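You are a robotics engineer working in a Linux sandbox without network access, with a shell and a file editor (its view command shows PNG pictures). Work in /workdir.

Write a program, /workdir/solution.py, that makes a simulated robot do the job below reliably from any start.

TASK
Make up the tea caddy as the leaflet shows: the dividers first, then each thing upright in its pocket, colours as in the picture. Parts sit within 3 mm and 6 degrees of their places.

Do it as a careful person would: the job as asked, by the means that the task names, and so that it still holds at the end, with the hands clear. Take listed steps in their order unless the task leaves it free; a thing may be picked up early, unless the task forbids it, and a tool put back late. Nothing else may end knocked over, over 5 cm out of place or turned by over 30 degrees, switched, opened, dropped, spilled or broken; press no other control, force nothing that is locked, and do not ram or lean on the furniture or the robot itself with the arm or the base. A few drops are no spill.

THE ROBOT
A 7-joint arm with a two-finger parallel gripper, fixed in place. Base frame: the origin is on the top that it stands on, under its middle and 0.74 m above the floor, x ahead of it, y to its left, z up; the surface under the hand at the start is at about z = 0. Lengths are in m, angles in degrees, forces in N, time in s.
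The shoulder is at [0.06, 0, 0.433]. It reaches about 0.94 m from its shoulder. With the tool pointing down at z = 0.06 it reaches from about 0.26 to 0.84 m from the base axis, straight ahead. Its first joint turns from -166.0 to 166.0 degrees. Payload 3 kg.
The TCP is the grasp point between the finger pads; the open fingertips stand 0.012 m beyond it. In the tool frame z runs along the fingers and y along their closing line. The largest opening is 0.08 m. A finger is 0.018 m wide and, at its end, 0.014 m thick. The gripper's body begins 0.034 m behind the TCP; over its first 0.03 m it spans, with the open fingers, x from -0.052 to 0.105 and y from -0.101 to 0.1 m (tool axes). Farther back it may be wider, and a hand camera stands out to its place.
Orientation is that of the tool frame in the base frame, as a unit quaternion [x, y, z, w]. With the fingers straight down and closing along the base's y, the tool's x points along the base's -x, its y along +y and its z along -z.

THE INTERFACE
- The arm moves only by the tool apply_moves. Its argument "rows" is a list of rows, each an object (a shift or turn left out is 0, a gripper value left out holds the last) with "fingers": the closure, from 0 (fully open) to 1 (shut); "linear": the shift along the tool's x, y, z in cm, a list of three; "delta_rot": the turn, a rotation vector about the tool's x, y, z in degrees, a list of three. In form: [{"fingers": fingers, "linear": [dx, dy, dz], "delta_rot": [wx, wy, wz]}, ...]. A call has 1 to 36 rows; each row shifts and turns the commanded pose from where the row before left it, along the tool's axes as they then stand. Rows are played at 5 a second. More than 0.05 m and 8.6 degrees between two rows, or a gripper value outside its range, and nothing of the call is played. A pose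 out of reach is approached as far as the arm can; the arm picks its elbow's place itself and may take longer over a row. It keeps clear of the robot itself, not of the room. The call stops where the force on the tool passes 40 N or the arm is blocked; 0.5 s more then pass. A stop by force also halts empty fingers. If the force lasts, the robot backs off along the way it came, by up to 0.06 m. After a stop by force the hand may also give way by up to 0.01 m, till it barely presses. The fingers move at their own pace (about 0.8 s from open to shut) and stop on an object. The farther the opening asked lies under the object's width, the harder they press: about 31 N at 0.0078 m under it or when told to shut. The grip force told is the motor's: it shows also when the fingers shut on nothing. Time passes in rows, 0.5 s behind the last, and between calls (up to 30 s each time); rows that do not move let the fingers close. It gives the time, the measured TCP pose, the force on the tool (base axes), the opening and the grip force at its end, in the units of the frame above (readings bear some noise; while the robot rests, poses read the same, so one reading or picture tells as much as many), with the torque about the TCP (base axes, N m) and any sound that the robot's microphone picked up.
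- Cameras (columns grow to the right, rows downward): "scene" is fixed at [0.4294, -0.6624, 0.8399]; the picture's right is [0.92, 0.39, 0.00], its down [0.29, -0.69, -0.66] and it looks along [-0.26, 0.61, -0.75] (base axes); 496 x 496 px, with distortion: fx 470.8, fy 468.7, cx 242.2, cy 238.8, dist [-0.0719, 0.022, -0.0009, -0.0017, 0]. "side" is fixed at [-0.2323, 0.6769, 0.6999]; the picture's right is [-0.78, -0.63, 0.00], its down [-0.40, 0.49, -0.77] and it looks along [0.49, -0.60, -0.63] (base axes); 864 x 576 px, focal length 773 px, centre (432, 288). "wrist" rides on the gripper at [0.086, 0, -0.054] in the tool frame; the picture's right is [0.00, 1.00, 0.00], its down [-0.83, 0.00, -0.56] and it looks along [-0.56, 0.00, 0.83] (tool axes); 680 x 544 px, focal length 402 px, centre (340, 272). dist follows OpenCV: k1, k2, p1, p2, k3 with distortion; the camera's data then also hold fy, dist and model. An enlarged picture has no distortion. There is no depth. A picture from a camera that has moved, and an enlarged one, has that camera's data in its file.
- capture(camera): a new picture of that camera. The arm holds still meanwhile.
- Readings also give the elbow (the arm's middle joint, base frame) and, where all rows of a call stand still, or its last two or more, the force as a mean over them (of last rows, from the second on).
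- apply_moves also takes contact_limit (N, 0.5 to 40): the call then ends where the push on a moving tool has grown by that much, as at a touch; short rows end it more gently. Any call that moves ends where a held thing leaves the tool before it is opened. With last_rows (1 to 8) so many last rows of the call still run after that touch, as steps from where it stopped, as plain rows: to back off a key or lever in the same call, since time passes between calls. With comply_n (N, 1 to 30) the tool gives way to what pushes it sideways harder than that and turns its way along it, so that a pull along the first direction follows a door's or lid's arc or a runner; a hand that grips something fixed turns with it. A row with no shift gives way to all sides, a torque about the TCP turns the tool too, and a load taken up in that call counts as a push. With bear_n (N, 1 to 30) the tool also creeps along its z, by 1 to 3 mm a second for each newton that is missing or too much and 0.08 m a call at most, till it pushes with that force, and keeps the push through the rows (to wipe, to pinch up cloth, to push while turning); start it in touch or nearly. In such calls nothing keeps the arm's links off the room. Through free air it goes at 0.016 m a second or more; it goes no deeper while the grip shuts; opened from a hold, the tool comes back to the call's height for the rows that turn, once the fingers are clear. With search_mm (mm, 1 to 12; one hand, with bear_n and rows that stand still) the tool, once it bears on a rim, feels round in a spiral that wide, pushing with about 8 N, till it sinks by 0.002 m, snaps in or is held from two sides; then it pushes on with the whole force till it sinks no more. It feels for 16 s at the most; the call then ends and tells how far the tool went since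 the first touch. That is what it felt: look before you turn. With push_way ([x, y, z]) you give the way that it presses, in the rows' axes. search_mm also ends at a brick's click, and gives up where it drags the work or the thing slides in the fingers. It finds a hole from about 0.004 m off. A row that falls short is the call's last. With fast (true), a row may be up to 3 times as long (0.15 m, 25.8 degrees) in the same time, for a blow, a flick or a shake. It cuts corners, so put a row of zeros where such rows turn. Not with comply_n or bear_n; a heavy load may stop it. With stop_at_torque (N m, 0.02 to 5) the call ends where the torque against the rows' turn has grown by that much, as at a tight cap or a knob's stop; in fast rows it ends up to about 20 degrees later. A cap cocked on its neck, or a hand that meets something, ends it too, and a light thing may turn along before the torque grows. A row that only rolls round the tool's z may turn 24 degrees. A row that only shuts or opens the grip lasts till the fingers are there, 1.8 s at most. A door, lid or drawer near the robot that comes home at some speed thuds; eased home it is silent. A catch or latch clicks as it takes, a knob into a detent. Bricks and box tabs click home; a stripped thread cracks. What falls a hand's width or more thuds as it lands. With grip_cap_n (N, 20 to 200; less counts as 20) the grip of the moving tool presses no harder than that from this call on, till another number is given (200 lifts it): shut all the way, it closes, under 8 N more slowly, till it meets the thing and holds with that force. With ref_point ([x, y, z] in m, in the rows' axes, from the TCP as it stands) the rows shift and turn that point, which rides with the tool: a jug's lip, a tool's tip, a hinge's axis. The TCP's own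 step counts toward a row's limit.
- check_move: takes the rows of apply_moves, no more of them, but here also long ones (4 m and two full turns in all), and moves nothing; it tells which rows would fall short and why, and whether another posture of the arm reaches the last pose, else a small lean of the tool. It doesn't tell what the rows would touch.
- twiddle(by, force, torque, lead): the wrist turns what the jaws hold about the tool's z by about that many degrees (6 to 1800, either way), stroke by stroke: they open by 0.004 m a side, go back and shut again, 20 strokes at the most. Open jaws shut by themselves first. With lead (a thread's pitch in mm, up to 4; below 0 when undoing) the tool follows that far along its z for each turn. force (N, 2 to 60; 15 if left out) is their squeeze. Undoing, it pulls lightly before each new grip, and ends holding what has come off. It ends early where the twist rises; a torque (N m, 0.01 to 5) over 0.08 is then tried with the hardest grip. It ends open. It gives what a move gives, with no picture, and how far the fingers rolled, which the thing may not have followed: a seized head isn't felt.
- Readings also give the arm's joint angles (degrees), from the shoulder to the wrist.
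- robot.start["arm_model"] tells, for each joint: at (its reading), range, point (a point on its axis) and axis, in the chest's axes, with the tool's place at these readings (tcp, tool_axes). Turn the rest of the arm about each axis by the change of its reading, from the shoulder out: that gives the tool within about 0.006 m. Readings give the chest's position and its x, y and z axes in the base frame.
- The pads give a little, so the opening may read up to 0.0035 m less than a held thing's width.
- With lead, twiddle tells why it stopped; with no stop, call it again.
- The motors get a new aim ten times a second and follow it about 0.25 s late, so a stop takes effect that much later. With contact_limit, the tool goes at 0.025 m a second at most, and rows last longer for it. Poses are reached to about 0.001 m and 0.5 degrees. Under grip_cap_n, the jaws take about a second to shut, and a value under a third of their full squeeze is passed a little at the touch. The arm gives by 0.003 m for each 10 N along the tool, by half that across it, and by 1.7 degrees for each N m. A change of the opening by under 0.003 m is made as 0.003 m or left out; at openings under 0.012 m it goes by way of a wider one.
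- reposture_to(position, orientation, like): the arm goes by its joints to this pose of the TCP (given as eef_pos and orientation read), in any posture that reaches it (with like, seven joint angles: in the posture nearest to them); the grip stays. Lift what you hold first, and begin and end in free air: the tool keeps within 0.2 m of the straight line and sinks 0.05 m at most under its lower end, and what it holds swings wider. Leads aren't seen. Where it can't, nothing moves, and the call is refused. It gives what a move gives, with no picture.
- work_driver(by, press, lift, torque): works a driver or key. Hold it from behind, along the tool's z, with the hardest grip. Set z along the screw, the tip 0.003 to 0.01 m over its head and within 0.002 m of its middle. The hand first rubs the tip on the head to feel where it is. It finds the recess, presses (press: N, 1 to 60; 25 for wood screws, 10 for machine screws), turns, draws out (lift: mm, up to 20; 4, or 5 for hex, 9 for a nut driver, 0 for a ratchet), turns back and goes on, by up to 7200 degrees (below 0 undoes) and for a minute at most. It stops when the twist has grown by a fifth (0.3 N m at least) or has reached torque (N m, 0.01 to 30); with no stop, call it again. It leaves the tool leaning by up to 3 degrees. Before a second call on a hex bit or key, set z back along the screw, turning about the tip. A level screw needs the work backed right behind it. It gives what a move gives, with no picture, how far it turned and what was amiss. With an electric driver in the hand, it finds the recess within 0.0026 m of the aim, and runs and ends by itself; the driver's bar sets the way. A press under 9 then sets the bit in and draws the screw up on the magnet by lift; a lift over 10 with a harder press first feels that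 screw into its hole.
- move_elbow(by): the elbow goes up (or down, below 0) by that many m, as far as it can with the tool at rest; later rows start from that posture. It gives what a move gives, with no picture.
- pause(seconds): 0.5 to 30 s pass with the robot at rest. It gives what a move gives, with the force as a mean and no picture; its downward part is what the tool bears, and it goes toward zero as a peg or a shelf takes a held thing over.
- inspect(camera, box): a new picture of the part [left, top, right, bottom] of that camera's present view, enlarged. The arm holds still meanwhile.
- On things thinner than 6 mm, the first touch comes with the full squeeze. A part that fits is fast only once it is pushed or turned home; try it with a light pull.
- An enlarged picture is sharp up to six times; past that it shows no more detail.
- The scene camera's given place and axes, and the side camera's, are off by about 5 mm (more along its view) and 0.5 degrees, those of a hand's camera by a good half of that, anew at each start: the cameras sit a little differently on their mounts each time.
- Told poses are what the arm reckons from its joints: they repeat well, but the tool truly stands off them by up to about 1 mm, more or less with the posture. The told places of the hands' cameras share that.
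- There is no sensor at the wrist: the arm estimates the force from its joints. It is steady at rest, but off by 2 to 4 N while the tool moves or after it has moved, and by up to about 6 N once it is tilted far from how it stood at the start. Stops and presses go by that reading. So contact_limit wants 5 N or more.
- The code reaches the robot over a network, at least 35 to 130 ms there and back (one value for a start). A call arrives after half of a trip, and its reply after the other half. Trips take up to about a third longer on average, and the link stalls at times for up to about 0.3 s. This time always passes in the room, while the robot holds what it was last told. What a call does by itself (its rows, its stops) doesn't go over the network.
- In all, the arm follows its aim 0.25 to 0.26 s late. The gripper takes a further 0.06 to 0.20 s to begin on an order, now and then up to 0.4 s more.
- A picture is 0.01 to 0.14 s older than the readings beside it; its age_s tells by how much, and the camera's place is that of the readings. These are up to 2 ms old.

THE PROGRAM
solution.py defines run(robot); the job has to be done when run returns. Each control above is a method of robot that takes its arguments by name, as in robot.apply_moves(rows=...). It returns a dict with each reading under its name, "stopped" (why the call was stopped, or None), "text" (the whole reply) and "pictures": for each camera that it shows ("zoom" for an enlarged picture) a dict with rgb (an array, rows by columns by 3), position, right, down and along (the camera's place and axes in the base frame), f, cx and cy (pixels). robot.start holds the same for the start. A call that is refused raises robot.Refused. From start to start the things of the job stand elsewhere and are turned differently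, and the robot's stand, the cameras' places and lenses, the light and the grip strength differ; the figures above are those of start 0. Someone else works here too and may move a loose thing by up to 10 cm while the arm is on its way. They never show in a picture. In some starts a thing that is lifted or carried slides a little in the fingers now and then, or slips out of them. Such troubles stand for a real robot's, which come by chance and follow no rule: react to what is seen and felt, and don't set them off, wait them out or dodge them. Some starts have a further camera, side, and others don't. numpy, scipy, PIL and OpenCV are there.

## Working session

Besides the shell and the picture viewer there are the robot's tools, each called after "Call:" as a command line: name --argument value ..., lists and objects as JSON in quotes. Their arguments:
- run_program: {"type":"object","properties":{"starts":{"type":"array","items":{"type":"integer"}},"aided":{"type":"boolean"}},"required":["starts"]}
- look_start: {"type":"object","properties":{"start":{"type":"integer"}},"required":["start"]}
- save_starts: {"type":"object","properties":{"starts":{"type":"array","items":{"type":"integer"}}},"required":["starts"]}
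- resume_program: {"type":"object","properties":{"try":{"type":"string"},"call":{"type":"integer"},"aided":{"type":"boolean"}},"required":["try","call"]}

Start 0 reads:
t: 0.0
eef_pos: [0.5503, 0.1025, 0.261]
orientation: [0.0, 1.0, 0.0, 0.0]
wrist_force: [0.0, 0.0, 0.0]
moment: [0.0, 0.0, 0.0]
finger_gap: 0.0801
grasp_force: 0.1
joint angles: [11.0, 7.8, 0.8, 137.1, -0.2, 35.1, 12.0]
elbow: [0.182, 0.025, 0.735]
chest position: [-0.0002, 0.0001, 0.4331]
chest axes: [[1.0, -0.0004, 0.0], [0.0004, 1.0, 0.0], [0.0, 0.0, 1.0]]
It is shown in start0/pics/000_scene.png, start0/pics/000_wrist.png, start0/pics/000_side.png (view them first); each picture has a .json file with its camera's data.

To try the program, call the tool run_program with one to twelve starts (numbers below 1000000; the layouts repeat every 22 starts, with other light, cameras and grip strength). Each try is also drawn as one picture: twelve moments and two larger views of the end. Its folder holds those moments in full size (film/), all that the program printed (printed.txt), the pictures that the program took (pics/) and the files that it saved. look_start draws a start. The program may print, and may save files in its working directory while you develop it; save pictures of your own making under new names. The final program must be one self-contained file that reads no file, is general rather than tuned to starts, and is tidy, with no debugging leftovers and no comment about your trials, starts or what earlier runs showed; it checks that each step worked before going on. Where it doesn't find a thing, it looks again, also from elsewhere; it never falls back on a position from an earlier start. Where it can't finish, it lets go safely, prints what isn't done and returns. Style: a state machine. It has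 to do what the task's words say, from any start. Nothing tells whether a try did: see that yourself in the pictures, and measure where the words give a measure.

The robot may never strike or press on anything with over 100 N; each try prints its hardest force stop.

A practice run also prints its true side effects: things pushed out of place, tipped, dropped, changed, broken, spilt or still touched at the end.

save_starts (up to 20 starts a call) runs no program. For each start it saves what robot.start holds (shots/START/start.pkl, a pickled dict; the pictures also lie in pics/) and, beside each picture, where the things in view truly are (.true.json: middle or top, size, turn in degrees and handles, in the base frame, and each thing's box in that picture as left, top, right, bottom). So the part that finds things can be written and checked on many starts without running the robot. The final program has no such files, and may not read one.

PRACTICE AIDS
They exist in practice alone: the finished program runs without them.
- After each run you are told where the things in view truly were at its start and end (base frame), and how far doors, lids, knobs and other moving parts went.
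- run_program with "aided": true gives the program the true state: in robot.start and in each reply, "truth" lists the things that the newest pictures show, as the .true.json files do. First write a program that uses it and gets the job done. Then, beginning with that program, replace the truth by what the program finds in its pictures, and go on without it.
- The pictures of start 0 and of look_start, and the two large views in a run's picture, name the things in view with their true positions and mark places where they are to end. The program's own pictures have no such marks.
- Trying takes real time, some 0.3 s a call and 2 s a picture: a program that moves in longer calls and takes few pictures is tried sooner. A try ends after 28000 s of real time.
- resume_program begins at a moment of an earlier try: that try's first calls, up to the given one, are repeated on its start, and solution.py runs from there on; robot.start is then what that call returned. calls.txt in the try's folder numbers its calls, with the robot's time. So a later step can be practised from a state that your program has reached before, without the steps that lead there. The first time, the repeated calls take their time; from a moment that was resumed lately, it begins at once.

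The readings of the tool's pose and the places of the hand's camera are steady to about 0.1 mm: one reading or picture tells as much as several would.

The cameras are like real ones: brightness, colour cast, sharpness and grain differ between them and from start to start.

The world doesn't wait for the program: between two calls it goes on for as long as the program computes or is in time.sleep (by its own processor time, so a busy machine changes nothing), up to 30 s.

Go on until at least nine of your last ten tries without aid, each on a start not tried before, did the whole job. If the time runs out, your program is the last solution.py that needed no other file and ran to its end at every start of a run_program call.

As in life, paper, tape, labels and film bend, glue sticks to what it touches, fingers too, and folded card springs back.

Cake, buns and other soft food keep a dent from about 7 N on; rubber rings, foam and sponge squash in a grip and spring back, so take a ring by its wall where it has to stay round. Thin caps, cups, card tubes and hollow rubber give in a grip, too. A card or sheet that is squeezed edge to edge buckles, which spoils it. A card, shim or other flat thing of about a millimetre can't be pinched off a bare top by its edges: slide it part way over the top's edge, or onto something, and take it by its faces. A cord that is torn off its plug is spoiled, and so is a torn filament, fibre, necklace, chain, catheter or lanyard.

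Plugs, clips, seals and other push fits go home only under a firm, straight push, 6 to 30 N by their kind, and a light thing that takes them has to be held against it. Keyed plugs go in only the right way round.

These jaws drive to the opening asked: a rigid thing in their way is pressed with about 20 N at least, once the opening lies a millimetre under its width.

```bash
cd /workdir; ls -laR . | head -50; for f in start0/pics/*.json; do echo $f; cat $f; echo; done; nproc; free -g; python3 -V; python3 -c "import cv2,scipy,numpy;print(cv2.__version__,scipy.__version__,numpy.__version__)"; pip list 2>/dev/null
```

```text
.:
total 16
drwxr-xr-x  4 agent agent 4096 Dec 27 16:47 .
drwxr-xr-x 22 root  root  4096 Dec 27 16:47 ..
drwxr-xr-x  2 agent agent 4096 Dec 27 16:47 pics
drwxr-xr-x  3 agent agent 4096 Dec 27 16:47 start0

./pics:
total 8
drwxr-xr-x 2 agent agent 4096 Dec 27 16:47 .
drwxr-xr-x 4 agent agent 4096 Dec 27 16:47 ..

./start0:
total 12
drwxr-xr-x 3 agent agent 4096 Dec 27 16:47 .
drwxr-xr-x 4 agent agent 4096 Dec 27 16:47 ..
drwxr-xr-x 2 agent agent 4096 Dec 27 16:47 pics

./start0/pics:
total 1560
drwxr-xr-x 2 agent agent   4096 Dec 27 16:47 .
drwxr-xr-x 3 agent agent   4096 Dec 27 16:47 ..
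-rw-r--r-- 1 agent agent    276 Jan  1  1970 000_scene.json
-rw-r--r-- 1 agent agent 361307 Jan  1  1970 000_scene.png
-rw-r--r-- 1 agent agent    200 Jan  1  1970 000_side.json
-rw-r--r-- 1 agent agent 760239 Jan  1  1970 000_side.png
-rw-r--r-- 1 agent agent    193 Jan  1  1970 000_wrist.json
-rw-r--r-- 1 agent agent 446562 Jan  1  1970 000_wrist.png
start0/pics/000_scene.json
{"position": [0.4294, -0.6624, 0.8399], "right": [0.9224, 0.3862, 0.0], "down": [0.2887, -0.6896, -0.6642], "along": [-0.2565, 0.6126, -0.7476], "f": 470.8, "cx": 242.2, "cy": 238.8, "fy": 468.7, "dist": [-0.0719, 0.022, -0.0009, -0.0017, 0], "model": "radial", "age_s": 0.02}
start0/pics/000_side.json
{"position": [-0.2323, 0.6769, 0.6999], "right": [-0.7781, -0.6281, 0.0], "down": [-0.3973, 0.4922, -0.7746], "along": [0.4865, -0.6027, -0.6325], "f": 772.9, "cx": 432.0, "cy": 288.0, "age_s": 0.041}
start0/pics/000_wrist.json
{"position": [0.465, 0.1032, 0.3155], "right": [0.0014, 1.0, 0.0006], "down": [0.827, -0.0014, 0.5623], "along": [0.5621, -0.0003, -0.827], "f": 402.3, "cx": 340.0, "cy": 272.0, "age_s": 0.022}
2
               total        used        free      shared  buff/cache   available
Mem:               3           0           3           0           0           3
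Swap:              0           0           0
Python 3.13.15
4.12.0 1.16.1 2.3.5
```

View /workdir/start0/pics/000_scene.png

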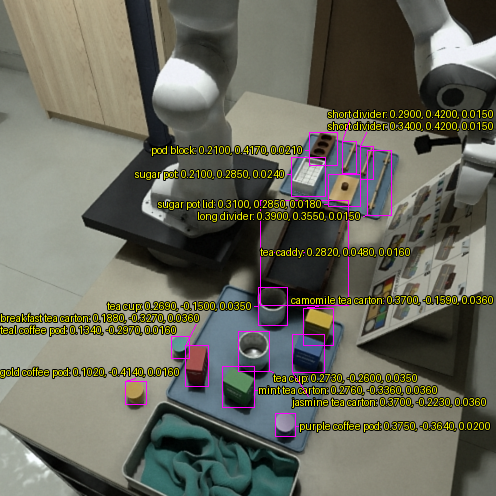

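View /workdir/start0/pics/000_wrist.png

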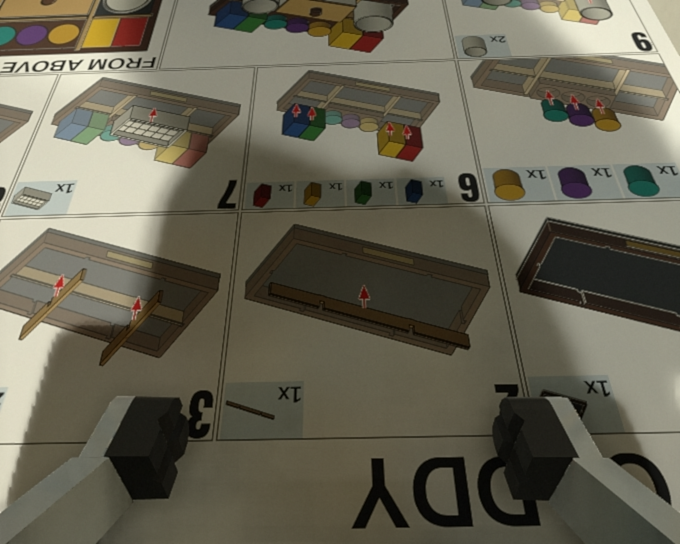

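View /workdir/start0/pics/000_side.png

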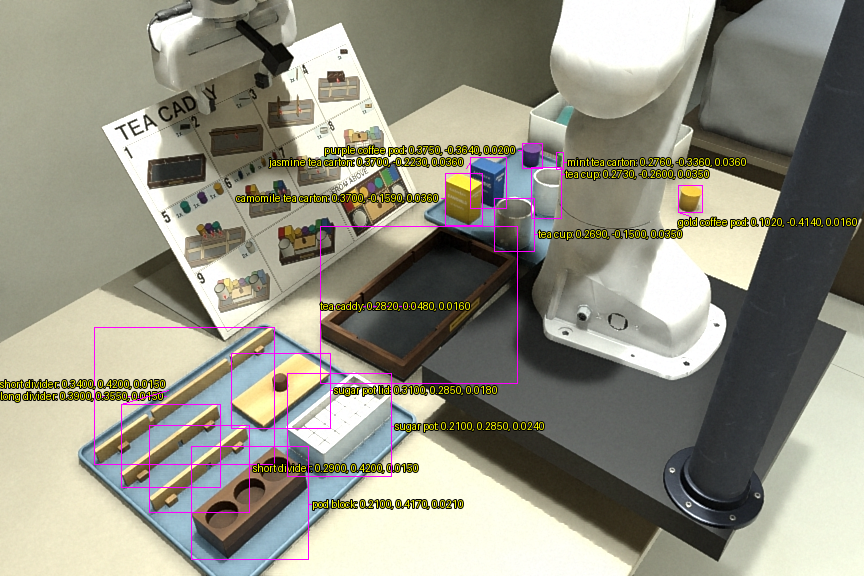

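Call:
save_starts --starts '[0,1,2,3,4,5,6,7,8,9,10,11,12,13,14,15,16,17,18,19]'

```text
shots/0: start.pkl, pics/000_scene.true.json, pics/000_wrist.true.json, pics/000_side.true.json
shots/1: start.pkl, pics/000_scene.true.json, pics/000_wrist.true.json, pics/000_side.true.json
shots/2: start.pkl, pics/000_scene.true.json, pics/000_wrist.true.json, pics/000_side.true.json
shots/3: start.pkl, pics/000_scene.true.json, pics/000_wrist.true.json, pics/000_side.true.json
shots/4: start.pkl, pics/000_scene.true.json, pics/000_wrist.true.json, pics/000_side.true.json
shots/5: start.pkl, pics/000_scene.true.json, pics/000_wrist.true.json, pics/000_side.true.json
shots/6: start.pkl, pics/000_scene.true.json, pics/000_wrist.true.json, pics/000_side.true.json
shots/7: start.pkl, pics/000_scene.true.json, pics/000_wrist.true.json, pics/000_side.true.json
shots/8: start.pkl, pics/000_scene.true.json, pics/000_wrist.true.json, pics/000_side.true.json
shots/9: start.pkl, pics/000_scene.true.json, pics/000_wrist.true.json, pics/000_side.true.json
shots/10: start.pkl, pics/000_scene.true.json, pics/000_wrist.true.json, pics/000_side.true.json
shots/11: start.pkl, pics/000_scene.true.json, pics/000_wrist.true.json, pics/000_side.true.json
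shots/12: start.pkl, pics/000_scene.true.json, pics/000_wrist.true.json, pics/000_side.true.json
shots/13: start.pkl, pics/000_scene.true.json, pics/000_wrist.true.json, pics/000_side.true.json
shots/14: start.pkl, pics/000_scene.true.json, pics/000_wrist.true.json, pics/000_side.true.json
shots/15: start.pkl, pics/000_scene.true.json, pics/000_wrist.true.json, pics/000_side.true.json
shots/16: start.pkl, pics/000_scene.true.json, pics/000_wrist.true.json, pics/000_side.true.json
shots/17: start.pkl, pics/000_scene.true.json, pics/000_wrist.true.json, pics/000_side.true.json
shots/18: start.pkl, pics/000_scene.true.json, pics/000_wrist.true.json, pics/000_side.true.json
shots/19: start.pkl, pics/000_scene.true.json, pics/000_wrist.true.json, pics/000_side.true.json
```

Call:
save_starts --starts '[20,21,22,23,24,25,44,45]'

```text
shots/20: start.pkl, pics/000_scene.true.json, pics/000_wrist.true.json, pics/000_side.true.json
shots/21: start.pkl, pics/000_scene.true.json, pics/000_wrist.true.json, pics/000_side.true.json
shots/22: start.pkl, pics/000_scene.true.json, pics/000_wrist.true.json, pics/000_side.true.json
shots/23: start.pkl, pics/000_scene.true.json, pics/000_wrist.true.json, pics/000_side.true.json
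shots/24: start.pkl, pics/000_scene.true.json, pics/000_wrist.true.json, pics/000_side.true.json
shots/25: start.pkl, pics/000_scene.true.json, pics/000_wrist.true.json, pics/000_side.true.json
shots/44: start.pkl, pics/000_scene.true.json, pics/000_wrist.true.json, pics/000_side.true.json
shots/45: start.pkl, pics/000_scene.true.json, pics/000_wrist.true.json, pics/000_side.true.json
```

```bash
cd /workdir; ls shots/0 shots/0/pics; cat shots/0/pics/000_scene.true.json; echo; python3 -c "
import pickle
d=pickle.load(open('shots/0/start.pkl','rb'))
for k,v in d.items():
    if k=='pictures':
        for c,p in v.items(): print(c,{a:(b if a!='rgb' else b.shape) for a,b in p.items()})
    else: print(k,repr(v))
"
```

```text
shots/0:
pics
start.pkl

shots/0/pics:
000_scene.json
000_scene.png
000_scene.true.json
000_side.json
000_side.png
000_side.true.json
000_wrist.json
000_wrist.png
000_wrist.true.json
{"time_s": 0.0, "things": [{"name": "tea caddy", "centre": [0.282, 0.048, 0.016], "size": [0.268, 0.137, 0.032], "yaw": -87.0, "tilt": 0, "foot_top_z": [0.0, 0.032], "box": [260, 200, 348, 305]}, {"name": "long divider", "centre": [0.39, 0.355, 0.015], "size": [0.257, 0.005, 0.022], "yaw": -90.0, "tilt": 0, "foot_top_z": [0.004, 0.026], "box": [367, 150, 391, 215]}, {"name": "sugar pot lid", "centre": [0.31, 0.285, 0.018], "size": [0.108, 0.058, 0.028], "yaw": -90.0, "tilt": 0, "foot_top_z": [0.004, 0.032], "box": [328, 174, 360, 206]}, {"name": "short divider", "centre": [0.34, 0.42, 0.015], "size": [0.126, 0.005, 0.022], "yaw": -90.0, "tilt": 0, "foot_top_z": [0.004, 0.026], "box": [360, 146, 373, 179]}, {"name": "short divider", "centre": [0.29, 0.42, 0.015], "size": [0.126, 0.005, 0.022], "yaw": -90.0, "tilt": 0, "foot_top_z": [0.004, 0.026], "box": [342, 141, 356, 173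]}, {"name": "purple coffee pod", "centre": [0.375, -0.364, 0.02], "size": [0.034, 0.034, 0.032], "yaw": 89.0, "tilt": 0, "foot_top_z": [0.004, 0.037], "box": [275, 413, 295, 436]}, {"name": "gold coffee pod", "centre": [0.102, -0.414, 0.016], "size": [0.034, 0.034, 0.032], "yaw": -68.0, "tilt": 0, "foot_top_z": [0.0, 0.033], "box": [125, 381, 146, 404]}, {"name": "teal coffee pod", "centre": [0.134, -0.297, 0.016], "size": [0.034, 0.034, 0.032], "yaw": -96.0, "tilt": 0, "foot_top_z": [0.0, 0.033], "box": [171, 336, 189, 358]}, {"name": "sugar pot", "centre": [0.21, 0.285, 0.024], "size": [0.108, 0.058, 0.04], "yaw": -90.0, "tilt": 0, "foot_top_z": [0.004, 0.044], "box": [291, 157, 325, 196]}, {"name": "pod block", "centre": [0.21, 0.417, 0.021], "size": [0.109, 0.048, 0.034], "yaw": -90.0, "tilt": 0, "foot_top_z": [0.004, 0.038], "box": [309, 132, 337, 165]}, {"name": "tea cup", "centre": [0.269, -0.15, 0.035], "size": [0.057, 0.056, 0.062], "yaw": -18.0, "tilt": 0, "foot_top_z": [0.004, 0.066], "box": [258, 287, 287, 325]}, {"name": "tea cup", "centre": [0.273, -0.26, 0.035], "size": [0.057, 0.056, 0.062], "yaw": -90.0, "tilt": 0, "foot_top_z": [0.004, 0.066], "box": [238, 331, 269, 371]}, {"name": "mint tea carton", "centre": [0.276, -0.336, 0.036], "size": [0.031, 0.048, 0.064], "yaw": 84.0, "tilt": 0, "foot_top_z": [0.004, 0.068], "box": [222, 366, 254, 407]}, {"name": "breakfast tea carton", "centre": [0.188, -0.327, 0.036], "size": [0.031, 0.048, 0.064], "yaw": -164.0, "tilt": 0, "foot_top_z": [0.004, 0.068], "box": [185, 345, 208, 386]}, {"name": "camomile tea carton", "centre": [0.37, -0.159, 0.036], "size": [0.031, 0.048, 0.064], "yaw": -90.0, "tilt": 0, "foot_top_z": [0.004, 0.068], "box": [303, 308, 333, 345]}, {"name": "jasmine tea carton", "centre": [0.37,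 -0.223, 0.036], "size": [0.031, 0.048, 0.064], "yaw": -90.0, "tilt": 0, "foot_top_z": [0.004, 0.068], "box": [292, 334, 324, 372]}]}
stopped None
text 't: 0.0\neef_pos: [0.5503, 0.1025, 0.261]\norientation: [0.0, 1.0, 0.0, 0.0]\nwrist_force: [0.0, 0.0, 0.0]\nmoment: [0.0, 0.0, 0.0]\nfinger_gap: 0.0801\ngrasp_force: 0.1\njoint angles: [11.0, 7.8, 0.8, 137.1, -0.2, 35.1, 12.0]\nelbow: [0.182, 0.025, 0.735]\nchest position: [-0.0002, 0.0001, 0.4331]\nchest axes: [[1.0, -0.0004, 0.0], [0.0004, 1.0, 0.0], [0.0, 0.0, 1.0]]'
t 0.0
eef_pos [0.5503, 0.1025, 0.261]
orientation [0.0, 1.0, 0.0, 0.0]
wrist_force [0.0, 0.0, 0.0]
moment [0.0, 0.0, 0.0]
finger_gap 0.0801
grasp_force 0.1
joint angles [11.0, 7.8, 0.8, 137.1, -0.2, 35.1, 12.0]
elbow [0.182, 0.025, 0.735]
chest position [-0.0002, 0.0001, 0.4331]
chest axes [[1.0, -0.0004, 0.0], [0.0004, 1.0, 0.0], [0.0, 0.0, 1.0]]
scene {'position': array([ 0.4294, -0.6624,  0.8399]), 'right': array([0.9224, 0.3862, 0.    ]), 'down': array([ 0.2887, -0.6896, -0.6642]), 'along': array([-0.2565,  0.6126, -0.7476]), 'f': 470.8, 'cx': 242.2, 'cy': 238.8, 'fy': 468.7, 'dist': array([-0.0719,  0.022 , -0.0009, -0.0017,  0.    ]), 'model': 'radial', 'age_s': 0.02, 'rgb': (496, 496, 3)}
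wrist {'position': array([0.465 , 0.1032, 0.3155]), 'right': array([1.4e-03, 1.0e+00, 6.0e-04]), 'down': array([ 0.827 , -0.0014,  0.5623]), 'along': array([ 5.621e-01, -3.000e-04, -8.270e-01]), 'f': 402.3, 'cx': 340.0, 'cy': 272.0, 'age_s': 0.022, 'rgb': (544, 680, 3)}
side {'position': array([-0.2323,  0.6769,  0.6999]), 'right': array([-0.7781, -0.6281,  0.    ]), 'down': array([-0.3973,  0.4922, -0.7746]), 'along': array([ 0.4865, -0.6027, -0.6325]), 'f': 772.9, 'cx': 432.0, 'cy': 288.0, 'age_s': 0.041, 'rgb': (576, 864, 3)}
arm_model {'at': [11.02, 7.81, 0.78, 137.09, -0.19, 35.15, 11.96], 'range': [[-164.0, 164.0], [-99.0, 99.0], [-164.0, 164.0], [6.0, 174.0], [-164.0, 164.0], [-33.0, 179.0], [-209.0, 119.0]], 'point': [[0.06, 0.0, 0.0], [0.06, 0.0, 0.0], [0.1022, 0.0082, 0.3131], [0.1822, 0.0249, 0.3019], [0.4643, 0.0844, 0.0352], [0.4643, 0.0844, 0.0352], [0.5503, 0.1026, -0.0719]], 'axis': [[0.0, 0.0, 1.0], [-0.1912, 0.9816, 0.0], [0.1335, 0.026, 0.9907], [-0.2044, 0.9789, 0.0019], [0.5626, 0.119, -0.8181], [-0.2071, 0.9783, 0.0], [-0.0008, -0.0002, -1.0]], 'slides': [False, False, False, False, False, False, False], 'tcp': [0.5502, 0.1025, -0.1719], 'tool_axes': [[-1.0, 0.0002, 0.0008], [0.0002, 1.0, -0.0002], [-0.0008, -0.0002, -1.0]]}
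```

```bash
cd /workdir; cat > summ.py <<'E'
import pickle,json,glob,os,numpy as np,cv2
for s in sorted(int(x) for x in os.listdir('shots')):
    d=pickle.load(open(f'shots/{s}/start.pkl','rb'))
    th={}
    for f in glob.glob(f'shots/{s}/pics/*.true.json'):
        for t in json.load(open(f))['things']:
            th[(t['name'],tuple(t['centre']))]=t
    print('=====',s,d['eef_pos'],d['orientation'],d['chest position'],{c:(p['rgb'].shape,np.round(p['position'],2).tolist(),p['f']) for c,p in d['pictures'].items()})
    for k in sorted(th): t=th[k]; print('   ',t['name'],t['centre'],t['size'],t['yaw'],t['tilt'],t['foot_top_z'], {a:b for a,b in t.items() if a not in('name','centre','size','yaw','tilt','foot_top_z','box')} or '')
E
python3 summ.py > summ.txt; head -120 summ.txt; grep ===== summ.txt
```

```text
===== 0 [0.5503, 0.1025, 0.261] [0.0, 1.0, 0.0, 0.0] [-0.0002, 0.0001, 0.4331] {'scene': ((496, 496, 3), [0.43, -0.66, 0.84], 470.8), 'wrist': ((544, 680, 3), [0.46, 0.1, 0.32], 402.3), 'side': ((576, 864, 3), [-0.23, 0.68, 0.7], 772.9)}
    breakfast tea carton [0.188, -0.327, 0.036] [0.031, 0.048, 0.064] -164.0 0 [0.004, 0.068] 
    camomile tea carton [0.37, -0.159, 0.036] [0.031, 0.048, 0.064] -90.0 0 [0.004, 0.068] 
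    gold coffee pod [0.102, -0.414, 0.016] [0.034, 0.034, 0.032] -68.0 0 [0.0, 0.033] 
    jasmine tea carton [0.37, -0.223, 0.036] [0.031, 0.048, 0.064] -90.0 0 [0.004, 0.068] 
    long divider [0.39, 0.355, 0.015] [0.257, 0.005, 0.022] -90.0 0 [0.004, 0.026] 
    mint tea carton [0.276, -0.336, 0.036] [0.031, 0.048, 0.064] 84.0 0 [0.004, 0.068] 
    pod block [0.21, 0.417, 0.021] [0.109, 0.048, 0.034] -90.0 0 [0.004, 0.038] 
    purple coffee pod [0.375, -0.364, 0.02] [0.034, 0.034, 0.032] 89.0 0 [0.004, 0.037] 
    short divider [0.29, 0.42, 0.015] [0.126, 0.005, 0.022] -90.0 0 [0.004, 0.026] 
    short divider [0.34, 0.42, 0.015] [0.126, 0.005, 0.022] -90.0 0 [0.004, 0.026] 
    sugar pot [0.21, 0.285, 0.024] [0.108, 0.058, 0.04] -90.0 0 [0.004, 0.044] 
    sugar pot lid [0.31, 0.285, 0.018] [0.108, 0.058, 0.028] -90.0 0 [0.004, 0.032] 
    tea caddy [0.282, 0.048, 0.016] [0.268, 0.137, 0.032] -87.0 0 [0.0, 0.032] 
    tea cup [0.269, -0.15, 0.035] [0.057, 0.056, 0.062] -18.0 0 [0.004, 0.066] 
    tea cup [0.273, -0.26, 0.035] [0.057, 0.056, 0.062] -90.0 0 [0.004, 0.066] 
    teal coffee pod [0.134, -0.297, 0.016] [0.034, 0.034, 0.032] -96.0 0 [0.0, 0.033] 
===== 1 [0.5424, -0.1187, 0.2549] [0.0, 1.0, 0.0, 0.0] [0.0001, -0.0, 0.4329] {'scene': ((496, 496, 3), [0.05, -0.7, 0.7], 491.4), 'wrist': ((544, 680, 3), [0.46, -0.12, 0.31], 402.3), 'side': ((576, 864, 3), [0.27, 0.31, 1.08], 584.9)}
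    breakfast tea carton [0.335, -0.295, 0.036] [0.031, 0.048, 0.064] 14.0 0 [0.004, 0.068] 
    camomile tea carton [0.37, -0.159, 0.036] [0.031, 0.048, 0.064] -90.0 0 [0.004, 0.068] 
    gold coffee pod [0.114, -0.304, 0.016] [0.034, 0.034, 0.032] -79.0 0 [0.0, 0.033] 
    jasmine tea carton [0.37, -0.223, 0.036] [0.031, 0.048, 0.064] -90.0 0 [0.004, 0.068] 
    long divider [0.39, 0.355, 0.015] [0.257, 0.005, 0.022] -90.0 0 [0.004, 0.026] 
    mint tea carton [0.37, -0.351, 0.036] [0.031, 0.048, 0.064] -90.0 0 [0.004, 0.068] 
    pod block [0.21, 0.417, 0.021] [0.109, 0.048, 0.034] -90.0 0 [0.004, 0.038] 
    purple coffee pod [0.242, -0.357, 0.02] [0.034, 0.034, 0.032] 14.0 0 [0.004, 0.037] 
    short divider [0.29, 0.42, 0.015] [0.126, 0.005, 0.022] -90.0 0 [0.004, 0.026] 
    short divider [0.34, 0.42, 0.015] [0.126, 0.005, 0.022] -90.0 0 [0.004, 0.026] 
    sugar pot [0.21, 0.285, 0.024] [0.108, 0.058, 0.04] -90.0 0 [0.004, 0.044] 
    sugar pot lid [0.31, 0.285, 0.018] [0.108, 0.058, 0.028] -90.0 0 [0.004, 0.032] 
    tea caddy [0.288, 0.046, 0.016] [0.268, 0.137, 0.032] -85.0 0 [0.0, 0.032] 
    tea cup [0.245, -0.183, 0.035] [0.057, 0.056, 0.062] 75.0 0 [0.004, 0.066] 
    tea cup [0.273, -0.26, 0.035] [0.057, 0.056, 0.062] -90.0 0 [0.004, 0.066] 
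    teal coffee pod [0.298, -0.363, 0.02] [0.034, 0.034, 0.032] 75.0 0 [0.004, 0.037] 
===== 2 [0.2451, 0.466, 0.258] [0.0, 1.0, 0.0, 0.0] [0.0, 0.0, 0.4328] {'scene': ((496, 496, 3), [0.59, -0.28, 0.94], 442.9), 'wrist': ((544, 680, 3), [0.16, 0.47, 0.31], 402.3), 'side': ((576, 864, 3), [-0.25, 0.97, 0.44], 791.3)}
    breakfast tea carton [0.37, -0.187, 0.036] [0.031, 0.048, 0.064] -90.0 0 [0.004, 0.068] 
    camomile tea carton [0.37, -0.059, 0.036] [0.031, 0.048, 0.064] -90.0 0 [0.004, 0.068] 
    gold coffee pod [0.186, -0.216, 0.02] [0.034, 0.034, 0.032] -30.0 0 [0.004, 0.037] 
    jasmine tea carton [0.37, -0.123, 0.036] [0.031, 0.048, 0.064] -90.0 0 [0.004, 0.068] 
    long divider [0.386, 0.471, 0.015] [0.257, 0.005, 0.022] -87.0 0 [0.004, 0.026] 
    mint tea carton [0.321, -0.244, 0.036] [0.031, 0.048, 0.064] 0.0 0 [0.004, 0.068] 
    pod block [0.203, 0.524, 0.021] [0.109, 0.048, 0.034] -87.0 0 [0.004, 0.038] 
    purple coffee pod [0.11, -0.192, 0.016] [0.034, 0.034, 0.032] 124.0 0 [0.0, 0.033] 
    short divider [0.283, 0.531, 0.015] [0.126, 0.005, 0.022] -87.0 0 [0.004, 0.026] 
    short divider [0.333, 0.533, 0.015] [0.126, 0.005, 0.022] -87.0 0 [0.004, 0.026] 
    sugar pot [0.21, 0.392, 0.024] [0.108, 0.058, 0.04] -87.0 0 [0.004, 0.044] 
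    sugar pot lid [0.31, 0.388, 0.018] [0.108, 0.058, 0.028] -111.0 1 [0.004, 0.033] 
    tea caddy [0.241, 0.161, 0.016] [0.268, 0.137, 0.032] -88.0 0 [0.0, 0.032] 
    tea cup [0.282, -0.047, 0.035] [0.057, 0.056, 0.062] 20.0 0 [0.004, 0.066] 
    tea cup [0.298, -0.173, 0.035] [0.057, 0.056, 0.062] 9.0 0 [0.004, 0.066] 
    teal coffee pod [0.257, -0.264, 0.02] [0.034, 0.034, 0.032] -141.0 0 [0.004, 0.037] 
===== 3 [0.2953, -0.3859, 0.314] [0.0, 1.0, 0.0, 0.0] [0.0001, 0.0001, 0.4328] {'scene': ((496, 496, 3), [0.75, 0.38, 0.86], 396.6), 'wrist': ((544, 680, 3), [0.21, -0.39, 0.37], 402.3), 'side': ((576, 864, 3), [-0.16, -0.55, 0.86], 720.7)}
    breakfast tea carton [0.37, -0.337, 0.036] [0.031, 0.048, 0.064] -90.0 0 [0.004, 0.068] 
    camomile tea carton [0.37, -0.209, 0.036] [0.031, 0.048, 0.064] -90.0 0 [0.004, 0.068] 
    gold coffee pod [0.113, -0.329, 0.016] [0.034, 0.034, 0.032] 32.0 0 [0.0, 0.033] 
    jasmine tea carton [0.37, -0.273, 0.036] [0.031, 0.048, 0.064] -90.0 0 [0.004, 0.068] 
    long divider [0.39, 0.305, 0.015] [0.257, 0.005, 0.022] -90.0 0 [0.004, 0.026] 
    mint tea carton [0.37, -0.401, 0.036] [0.031, 0.048, 0.064] -90.0 0 [0.004, 0.068] 
    pod block [0.21, 0.367, 0.021] [0.109, 0.048, 0.034] -90.0 0 [0.004, 0.038] 
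    purple coffee pod [0.202, -0.383, 0.02] [0.034, 0.034, 0.032] -84.0 0 [0.004, 0.037] 
    short divider [0.29, 0.37, 0.015] [0.126, 0.005, 0.022] -90.0 0 [0.004, 0.026] 
    short divider [0.34, 0.37, 0.015] [0.126, 0.005, 0.022] -90.0 0 [0.004, 0.026] 
    sugar pot [0.21, 0.235, 0.024] [0.108, 0.058, 0.04] -90.0 0 [0.004, 0.044] 
    sugar pot lid [0.31, 0.235, 0.018] [0.108, 0.058, 0.028] -90.0 0 [0.004, 0.032] 
    tea caddy [0.319, 0.0, 0.016] [0.268, 0.137, 0.032] 89.0 0 [0.0, 0.032] 
    tea cup [0.273, -0.31, 0.035] [0.057, 0.056, 0.062] -90.0 0 [0.004, 0.066] 
    tea cup [0.284, -0.197, 0.035] [0.057, 0.056, 0.062] -169.0 0 [0.004, 0.066] 
    teal coffee pod [0.262, -0.403, 0.02] [0.034, 0.034, 0.032] -166.0 0 [0.004, 0.037] 
===== 4 [0.481, -0.1371, 0.3402] [0.001, 1.0, -0.001, 0.0] [-0.0001, 0.0001, 0.433] {'scene': ((496, 496, 3), [0.37, -0.61, 0.83], 455.0), 'wrist': ((544, 680, 3), [0.39, -0.14, 0.39], 402.3), 'side': ((576, 864, 3), [-0.34, 0.87, 1.01], 791.3)}
    breakfast tea carton [0.206, -0.336, 0.036] [0.031, 0.048, 0.064] 31.0 0 [0.004, 0.068] 
    camomile tea carton [0.37, -0.159, 0.036] [0.031, 0.048, 0.064] -90.0 0 [0.004, 0.068] 
    gold coffee pod [0.271, -0.351, 0.02] [0.034, 0.034, 0.032] -65.0 0 [0.004, 0.037] 
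    jasmine tea carton [0.37, -0.223, 0.036] [0.031, 0.048, 0.064] -90.0 0 [0.004, 0.068] 
    long divider [0.39, 0.355, 0.015] [0.257, 0.005, 0.022] -90.0 0 [0.004, 0.026] 
    mint tea carton [0.373, -0.34, 0.036] [0.031, 0.048, 0.064] -123.0 0 [0.004, 0.068] 
    pod block [0.21, 0.417, 0.021] [0.109, 0.048, 0.034] -90.0 0 [0.004, 0.038] 
    purple coffee pod [0.19, -0.255, 0.02] [0.034, 0.034, 0.032] -90.0 0 [0.004, 0.037] 
    short divider [0.29, 0.42, 0.015] [0.126, 0.005, 0.022] -90.0 0 [0.004, 0.026] 
    short divider [0.34, 0.42, 0.015] [0.126, 0.005, 0.022] -90.0 0 [0.004, 0.026] 
    sugar pot [0.21, 0.285, 0.024] [0.108, 0.058, 0.04] -90.0 0 [0.004, 0.044] 
    sugar pot lid [0.308, 0.273, 0.018] [0.108, 0.058, 0.028] -177.0 0 [0.004, 0.032] 
    tea caddy [0.295, 0.043, 0.016] [0.268, 0.137, 0.032] -83.0 0 [0.0, 0.032] 
    tea cup [0.261, -0.241, 0.035] [0.057, 0.056, 0.062] -5.0 0 [0.004, 0.066] 
    tea cup [0.273, -0.17, 0.035] [0.057, 0.056, 0.062] -90.0 0 [0.004, 0.066] 
    teal coffee pod [0.113, -0.303, 0.016] [0.034, 0.034, 0.032] 11.0 0 [0.0, 0.033] 
===== 5 [0.4583, 0.3225, 0.317] [0.001, 1.0, 0.001, 0.001] [0.0, -0.0001, 0.4329] {'scene': ((496, 496, 3), [-0.02, 0.7, 0.88], 460.9), 'wrist': ((544, 680, 3), [0.37, 0.32, 0.37], 402.3), 'side': ((576, 864, 3), [0.33, -0.39, 1.37], 791.3)}
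    breakfast tea carton [0.352, -0.235, 0.036] [0.031, 0.048, 0.064] 67.0 0 [0.004, 0.068] 
    camomile tea carton [0.37, -0.109, 0.036] [0.031, 0.048, 0.064] -90.0 0 [0.004, 0.068] 
    gold coffee pod [0.123, -0.25, 0.016] [0.034, 0.034, 0.032] 85.0 0 [0.0, 0.033] 
    jasmine tea carton [0.37, -0.173, 0.036] [0.031, 0.048, 0.064] -90.0 0 [0.004, 0.068] 
    long divider [0.39, 0.405, 0.015] [0.257, 0.005, 0.022] -90.0 0 [0.004, 0.026] 
    mint tea carton [0.37, -0.301, 0.036] [0.031, 0.048, 0.064] -90.0 0 [0.004, 0.068] 
    pod block [0.21, 0.467, 0.021] [0.109, 0.048, 0.034] -90.0 0 [0.004, 0.038] 
    purple coffee pod [0.294, -0.307, 0.02] [0.034, 0.034, 0.032] -5.0 0 [0.004, 0.037] 
    short divider [0.29, 0.47, 0.015] [0.126, 0.005, 0.022] -90.0 0 [0.004, 0.026] 
    short divider [0.34, 0.47, 0.015] [0.126, 0.005, 0.022] -90.0 0 [0.004, 0.026] 
    sugar pot [0.21, 0.335, 0.024] [0.108, 0.058, 0.04] -90.0 0 [0.004, 0.044] 
    sugar pot lid [0.31, 0.335, 0.018] [0.108, 0.058, 0.028] -90.0 0 [0.004, 0.032] 
    tea caddy [0.262, 0.106, 0.016] [0.268, 0.137, 0.032] -86.0 0 [0.0, 0.032] 
    tea cup [0.273, -0.21, 0.035] [0.057, 0.056, 0.062] -90.0 0 [0.004, 0.066] 
    tea cup [0.273, -0.12, 0.035] [0.057, 0.056, 0.062] -90.0 0 [0.004, 0.066] 
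    teal coffee pod [0.195, -0.303, 0.02] [0.034, 0.034, 0.032] -80.0 0 [0.004, 0.037] 
===== 6 [0.351, -0.3347, 0.2679] [0.0, 1.0, 0.0, 0.0] [-0.0, -0.0, 0.433] {'scene': ((496, 496, 3), [-0.06, -0.92, 0.82], 441.3), 'wrist': ((544, 680, 3), [0.27, -0.33, 0.32], 402.3), 'side': ((576, 864, 3), [-0.17, -0.59, 1.39], 791.3)}
    breakfast tea carton [0.257, -0.629, 0.036] [0.031, 0.048, 0.064] 69.0 0 [0.004, 0.068] 
    camomile tea carton [0.37, -0.459, 0.036] [0.031, 0.048, 0.064] -90.0 0 [0.004, 0.068] 
    gold coffee pod [0.19, -0.655, 0.02] [0.034, 0.034, 0.032] -90.0 0 [0.004, 0.037] 
    jasmine tea carton [0.37, -0.523, 0.036] [0.031, 0.048, 0.064] -90.0 0 [0.004, 0.068] 
    long divider [0.39, 0.055, 0.015] [0.257, 0.005, 0.022] -90.0 0 [0.004, 0.026] 
    mint tea carton [0.347, -0.644, 0.036] [0.031, 0.048, 0.064] 22.0 0 [0.004, 0.068] 
    pod block [0.21, 0.117, 0.021] [0.109, 0.048, 0.034] -90.0 0 [0.004, 0.038] 
    purple coffee pod [0.19, -0.555, 0.02] [0.034, 0.034, 0.032] -90.0 0 [0.004, 0.037] 
    short divider [0.29, 0.12, 0.015] [0.126, 0.005, 0.022] -90.0 0 [0.004, 0.026] 
    short divider [0.34, 0.12, 0.015] [0.126, 0.005, 0.022] -90.0 0 [0.004, 0.026] 
    sugar pot [0.21, -0.015, 0.024] [0.108, 0.058, 0.04] -90.0 0 [0.004, 0.044] 
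    sugar pot lid [0.31, -0.015, 0.018] [0.108, 0.058, 0.028] -90.0 0 [0.004, 0.032] 
    tea caddy [0.261, -0.252, 0.016] [0.268, 0.137, 0.032] -92.0 0 [0.0, 0.032] 
    tea cup [0.229, -0.449, 0.035] [0.057, 0.056, 0.062] 92.0 0 [0.004, 0.066] 
    tea cup [0.273, -0.56, 0.035] [0.057, 0.056, 0.062] -90.0 0 [0.004, 0.066] 
    teal coffee pod [0.118, -0.678, 0.016] [0.034, 0.034, 0.032] 148.0 0 [0.0, 0.033] 
===== 7 [0.484, -0.037, 0.279] [0.001, 1.0, 0.0, 0.0] [0.0002, -0.0, 0.4332] {'scene': ((496, 496, 3), [-0.17, 1.05, 1.02], 636.2), 'wrist': ((544, 680, 3), [0.4, -0.04, 0.33], 402.3), 'side': ((576, 864, 3), [0.38, -0.07, 1.45], 660.6)}
===== 0 [0.5503, 0.1025, 0.261] [0.0, 1.0, 0.0, 0.0] [-0.0002, 0.0001, 0.4331] {'scene': ((496, 496, 3), [0.43, -0.66, 0.84], 470.8), 'wrist': ((544, 680, 3), [0.46, 0.1, 0.32], 402.3), 'side': ((576, 864, 3), [-0.23, 0.68, 0.7], 772.9)}
===== 1 [0.5424, -0.1187, 0.2549] [0.0, 1.0, 0.0, 0.0] [0.0001, -0.0, 0.4329] {'scene': ((496, 496, 3), [0.05, -0.7, 0.7], 491.4), 'wrist': ((544, 680, 3), [0.46, -0.12, 0.31], 402.3), 'side': ((576, 864, 3), [0.27, 0.31, 1.08], 584.9)}
===== 2 [0.2451, 0.466, 0.258] [0.0, 1.0, 0.0, 0.0] [0.0, 0.0, 0.4328] {'scene': ((496, 496, 3), [0.59, -0.28, 0.94], 442.9), 'wrist': ((544, 680, 3), [0.16, 0.47, 0.31], 402.3), 'side': ((576, 864, 3), [-0.25, 0.97, 0.44], 791.3)}
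===== 3 [0.2953, -0.3859, 0.314] [0.0, 1.0, 0.0, 0.0] [0.0001, 0.0001, 0.4328] {'scene': ((496, 496, 3), [0.75, 0.38, 0.86], 396.6), 'wrist': ((544, 680, 3), [0.21, -0.39, 0.37], 402.3), 'side': ((576, 864, 3), [-0.16, -0.55, 0.86], 720.7)}
===== 4 [0.481, -0.1371, 0.3402] [0.001, 1.0, -0.001, 0.0] [-0.0001, 0.0001, 0.433] {'scene': ((496, 496, 3), [0.37, -0.61, 0.83], 455.0), 'wrist': ((544, 680, 3), [0.39, -0.14, 0.39], 402.3), 'side': ((576, 864, 3), [-0.34, 0.87, 1.01], 791.3)}
===== 5 [0.4583, 0.3225, 0.317] [0.001, 1.0, 0.001, 0.001] [0.0, -0.0001, 0.4329] {'scene': ((496, 496, 3), [-0.02, 0.7, 0.88], 460.9), 'wrist': ((544, 680, 3), [0.37, 0.32, 0.37], 402.3), 'side': ((576, 864, 3), [0.33, -0.39, 1.37], 791.3)}
===== 6 [0.351, -0.3347, 0.2679] [0.0, 1.0, 0.0, 0.0] [-0.0, -0.0, 0.433] {'scene': ((496, 496, 3), [-0.06, -0.92, 0.82], 441.3), 'wrist': ((544, 680, 3), [0.27, -0.33, 0.32], 402.3), 'side': ((576, 864, 3), [-0.17, -0.59, 1.39], 791.3)}
===== 7 [0.484, -0.037, 0.279] [0.001, 1.0, 0.0, 0.0] [0.0002, -0.0, 0.4332] {'scene': ((496, 496, 3), [-0.17, 1.05, 1.02], 636.2), 'wrist': ((544, 680, 3), [0.4, -0.04, 0.33], 402.3), 'side': ((576, 864, 3), [0.38, -0.07, 1.45], 660.6)}
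===== 8 [0.4621, 0.147, 0.349] [0.001, 1.0, 0.0, 0.0] [-0.0001, -0.0001, 0.4328] {'scene': ((496, 496, 3), [0.29, 0.75, 0.91], 497.3), 'wrist': ((544, 680, 3), [0.38, 0.15, 0.4], 402.3), 'side': ((576, 864, 3), [-0.37, 0.89, 1.08], 791.3)}
===== 9 [0.4025, -0.1849, 0.3033] [0.001, 1.0, 0.0, 0.0] [0.0, -0.0002, 0.4328] {'scene': ((496, 496, 3), [-0.19, -1.12, 0.87], 636.2), 'wrist': ((544, 680, 3), [0.32, -0.19, 0.36], 402.3), 'side': ((576, 864, 3), [0.36, -0.19, 1.14], 577.5)}
===== 10 [0.2871, 0.3916, 0.2968] [0.001, 1.0, 0.001, -0.001] [0.0, 0.0001, 0.4327] {'scene': ((496, 496, 3), [0.31, -0.58, 0.8], 477.7), 'wrist': ((544, 680, 3), [0.2, 0.39, 0.35], 402.3), 'side': ((576, 864, 3), [-0.03, 1.05, 0.42], 791.3)}
===== 11 [0.4194, -0.2856, 0.2642] [0.0, 1.0, -0.001, 0.001] [-0.0, 0.0001, 0.4329] {'scene': ((496, 496, 3), [0.0, -0.74, 0.71], 457.8), 'wrist': ((544, 680, 3), [0.33, -0.29, 0.32], 402.3), 'side': ((576, 864, 3), [0.31, 0.29, 1.12], 587.1)}
===== 12 [0.2969, 0.2872, 0.3125] [0.0, 1.0, 0.0, 0.001] [-0.0001, -0.0001, 0.4328] {'scene': ((496, 496, 3), [0.54, 0.61, 0.94], 442.1), 'wrist': ((544, 680, 3), [0.21, 0.29, 0.37], 402.3), 'side': ((576, 864, 3), [-0.01, 1.05, 0.4], 791.3)}
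===== 13 [0.5591, 0.0244, 0.2522] [-0.001, 1.0, 0.0, -0.001] [-0.0001, 0.0001, 0.433] {'scene': ((496, 496, 3), [0.44, -0.88, 0.93], 636.2), 'wrist': ((544, 680, 3), [0.47, 0.02, 0.31], 402.3), 'side': ((576, 864, 3), [-0.07, 0.67, 0.88], 533.9)}
===== 14 [0.2767, -0.3982, 0.249] [0.0, 1.0, 0.0, 0.0] [-0.0, -0.0, 0.4331] {'scene': ((496, 496, 3), [-0.37, -0.38, 0.8], 486.4), 'wrist': ((544, 680, 3), [0.19, -0.4, 0.3], 402.3), 'side': ((576, 864, 3), [0.42, 0.1, 1.1], 565.9)}
===== 15 [0.3344, -0.3512, 0.3074] [0.0, 1.0, 0.0, 0.0] [0.0002, 0.0001, 0.4329] {'scene': ((496, 496, 3), [0.64, 0.67, 0.7], 416.1), 'wrist': ((544, 680, 3), [0.25, -0.35, 0.36], 402.3), 'side': ((576, 864, 3), [-0.18, -0.58, 0.83], 643.5)}
===== 16 [0.4989, -0.1703, 0.2887] [-0.001, 1.0, -0.001, 0.0] [-0.0, 0.0, 0.433] {'scene': ((496, 496, 3), [-0.09, -0.75, 0.72], 522.4), 'wrist': ((544, 680, 3), [0.41, -0.17, 0.34], 402.3), 'side': ((576, 864, 3), [0.54, -0.29, 1.41], 791.3)}
===== 17 [0.4592, 0.1561, 0.3071] [0.001, 1.0, 0.0, 0.0] [-0.0001, 0.0, 0.4332] {'scene': ((496, 496, 3), [0.27, -0.6, 0.98], 426.7), 'wrist': ((544, 680, 3), [0.37, 0.16, 0.36], 402.3), 'side': ((576, 864, 3), [-0.31, -0.76, 0.65], 679.2)}
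===== 18 [0.4361, -0.1064, 0.3387] [0.001, 1.0, 0.0, 0.0] [-0.0, -0.0, 0.4329] {'scene': ((496, 496, 3), [-0.1, 0.74, 0.77], 516.1), 'wrist': ((544, 680, 3), [0.35, -0.11, 0.39], 402.3), 'side': ((576, 864, 3), [0.24, -0.21, 1.46], 704.1)}
===== 19 [0.4708, 0.1182, 0.3104] [0.0, 1.0, 0.0, 0.0] [-0.0001, 0.0001, 0.433] {'scene': ((496, 496, 3), [0.11, -0.5, 0.87], 448.5), 'wrist': ((544, 680, 3), [0.38, 0.12, 0.36], 402.3), 'side': ((576, 864, 3), [-0.17, 0.69, 0.87], 584.4)}
===== 20 [0.4047, 0.3183, 0.2564] [0.0, 1.0, 0.0, 0.0] [0.0001, 0.0001, 0.4331] {'scene': ((496, 496, 3), [-0.03, 0.93, 0.66], 526.2), 'wrist': ((544, 680, 3), [0.32, 0.32, 0.31], 402.3), 'side': ((576, 864, 3), [0.62, 0.38, 1.39], 791.3)}
===== 21 [0.1683, -0.4314, 0.3263] [0.0, 1.0, 0.0, 0.0] [-0.0, 0.0, 0.4331] {'scene': ((496, 496, 3), [0.4, 0.96, 1.0], 636.2), 'wrist': ((544, 680, 3), [0.08, -0.43, 0.38], 402.3), 'side': ((576, 864, 3), [0.6, 0.11, 1.05], 493.6)}
===== 22 [0.3418, -0.3352, 0.3467] [0.001, 1.0, -0.001, -0.001] [0.0, 0.0001, 0.4331] {'scene': ((496, 496, 3), [-0.13, -0.97, 0.98], 611.5), 'wrist': ((544, 680, 3), [0.26, -0.33, 0.4], 402.3), 'side': ((576, 864, 3), [0.32, 0.34, 1.1], 497.7)}
===== 23 [0.4796, 0.2893, 0.2983] [0.001, 1.0, 0.0, 0.001] [0.0001, -0.0001, 0.4329] {'scene': ((496, 496, 3), [0.45, -0.94, 0.99], 636.2), 'wrist': ((544, 680, 3), [0.39, 0.29, 0.35], 402.3), 'side': ((576, 864, 3), [-0.48, 1.03, 1.37], 791.3)}
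===== 24 [0.3337, 0.4454, 0.3161] [0.001, 1.0, 0.0, 0.0] [0.0001, -0.0001, 0.433] {'scene': ((496, 496, 3), [0.71, 0.67, 0.82], 416.1), 'wrist': ((544, 680, 3), [0.25, 0.45, 0.37], 402.3), 'side': ((576, 864, 3), [-0.13, 0.92, 0.67], 688.8)}
===== 25 [0.4328, -0.2065, 0.3217] [0.001, 1.0, 0.0, 0.0] [-0.0001, -0.0001, 0.433] {'scene': ((496, 496, 3), [0.6, 0.78, 1.14], 587.5), 'wrist': ((544, 680, 3), [0.35, -0.21, 0.38], 402.3), 'side': ((576, 864, 3), [-0.08, -0.56, 0.88], 594.4)}
===== 44 [0.4522, 0.1757, 0.309] [-0.001, 1.0, 0.0, 0.0] [-0.0001, 0.0001, 0.433] {'scene': ((496, 496, 3), [0.38, -0.57, 0.93], 450.5), 'wrist': ((544, 680, 3), [0.37, 0.18, 0.36], 402.3), 'side': ((576, 864, 3), [-0.33, -0.94, 1.51], 791.3)}
===== 45 [0.4927, 0.2656, 0.2587] [0.001, 1.0, 0.0, 0.0] [-0.0, -0.0001, 0.4331] {'scene': ((496, 496, 3), [-0.0, 0.78, 0.74], 488.2), 'wrist': ((544, 680, 3), [0.41, 0.27, 0.31], 402.3), 'side': ((576, 864, 3), [0.46, 0.14, 1.45], 791.3)}
```

```bash
cd /workdir; mkdir -p v; cat > mont.py <<'E'
import pickle,numpy as np,cv2
def mont(ss,cam,name,w,h,cols):
    ims=[]
    for s in ss:
        d=pickle.load(open(f'shots/{s}/start.pkl','rb'))
        im=cv2.resize(d['pictures'][cam]['rgb'][...,::-1],(w,h),interpolation=cv2.INTER_AREA).copy()
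        cv2.putText(im,str(s),(5,25),0,0.9,(0,0,255),2); ims.append(im)
    while len(ims)%cols: ims.append(ims[0]*0)
    cv2.imwrite(name,np.vstack([np.hstack(ims[i:i+cols]) for i in range(0,len(ims),cols)]))
mont(range(12),'scene','v/sc0.png',480,480,4)
mont(list(range(12,24)),'scene','v/sc1.png',480,480,4)
mont(range(12),'side','v/sd0.png',640,426,3)
mont(range(12),'wrist','v/w0.png',480,384,4)
E
python3 mont.py
```

```text
(no output)
```

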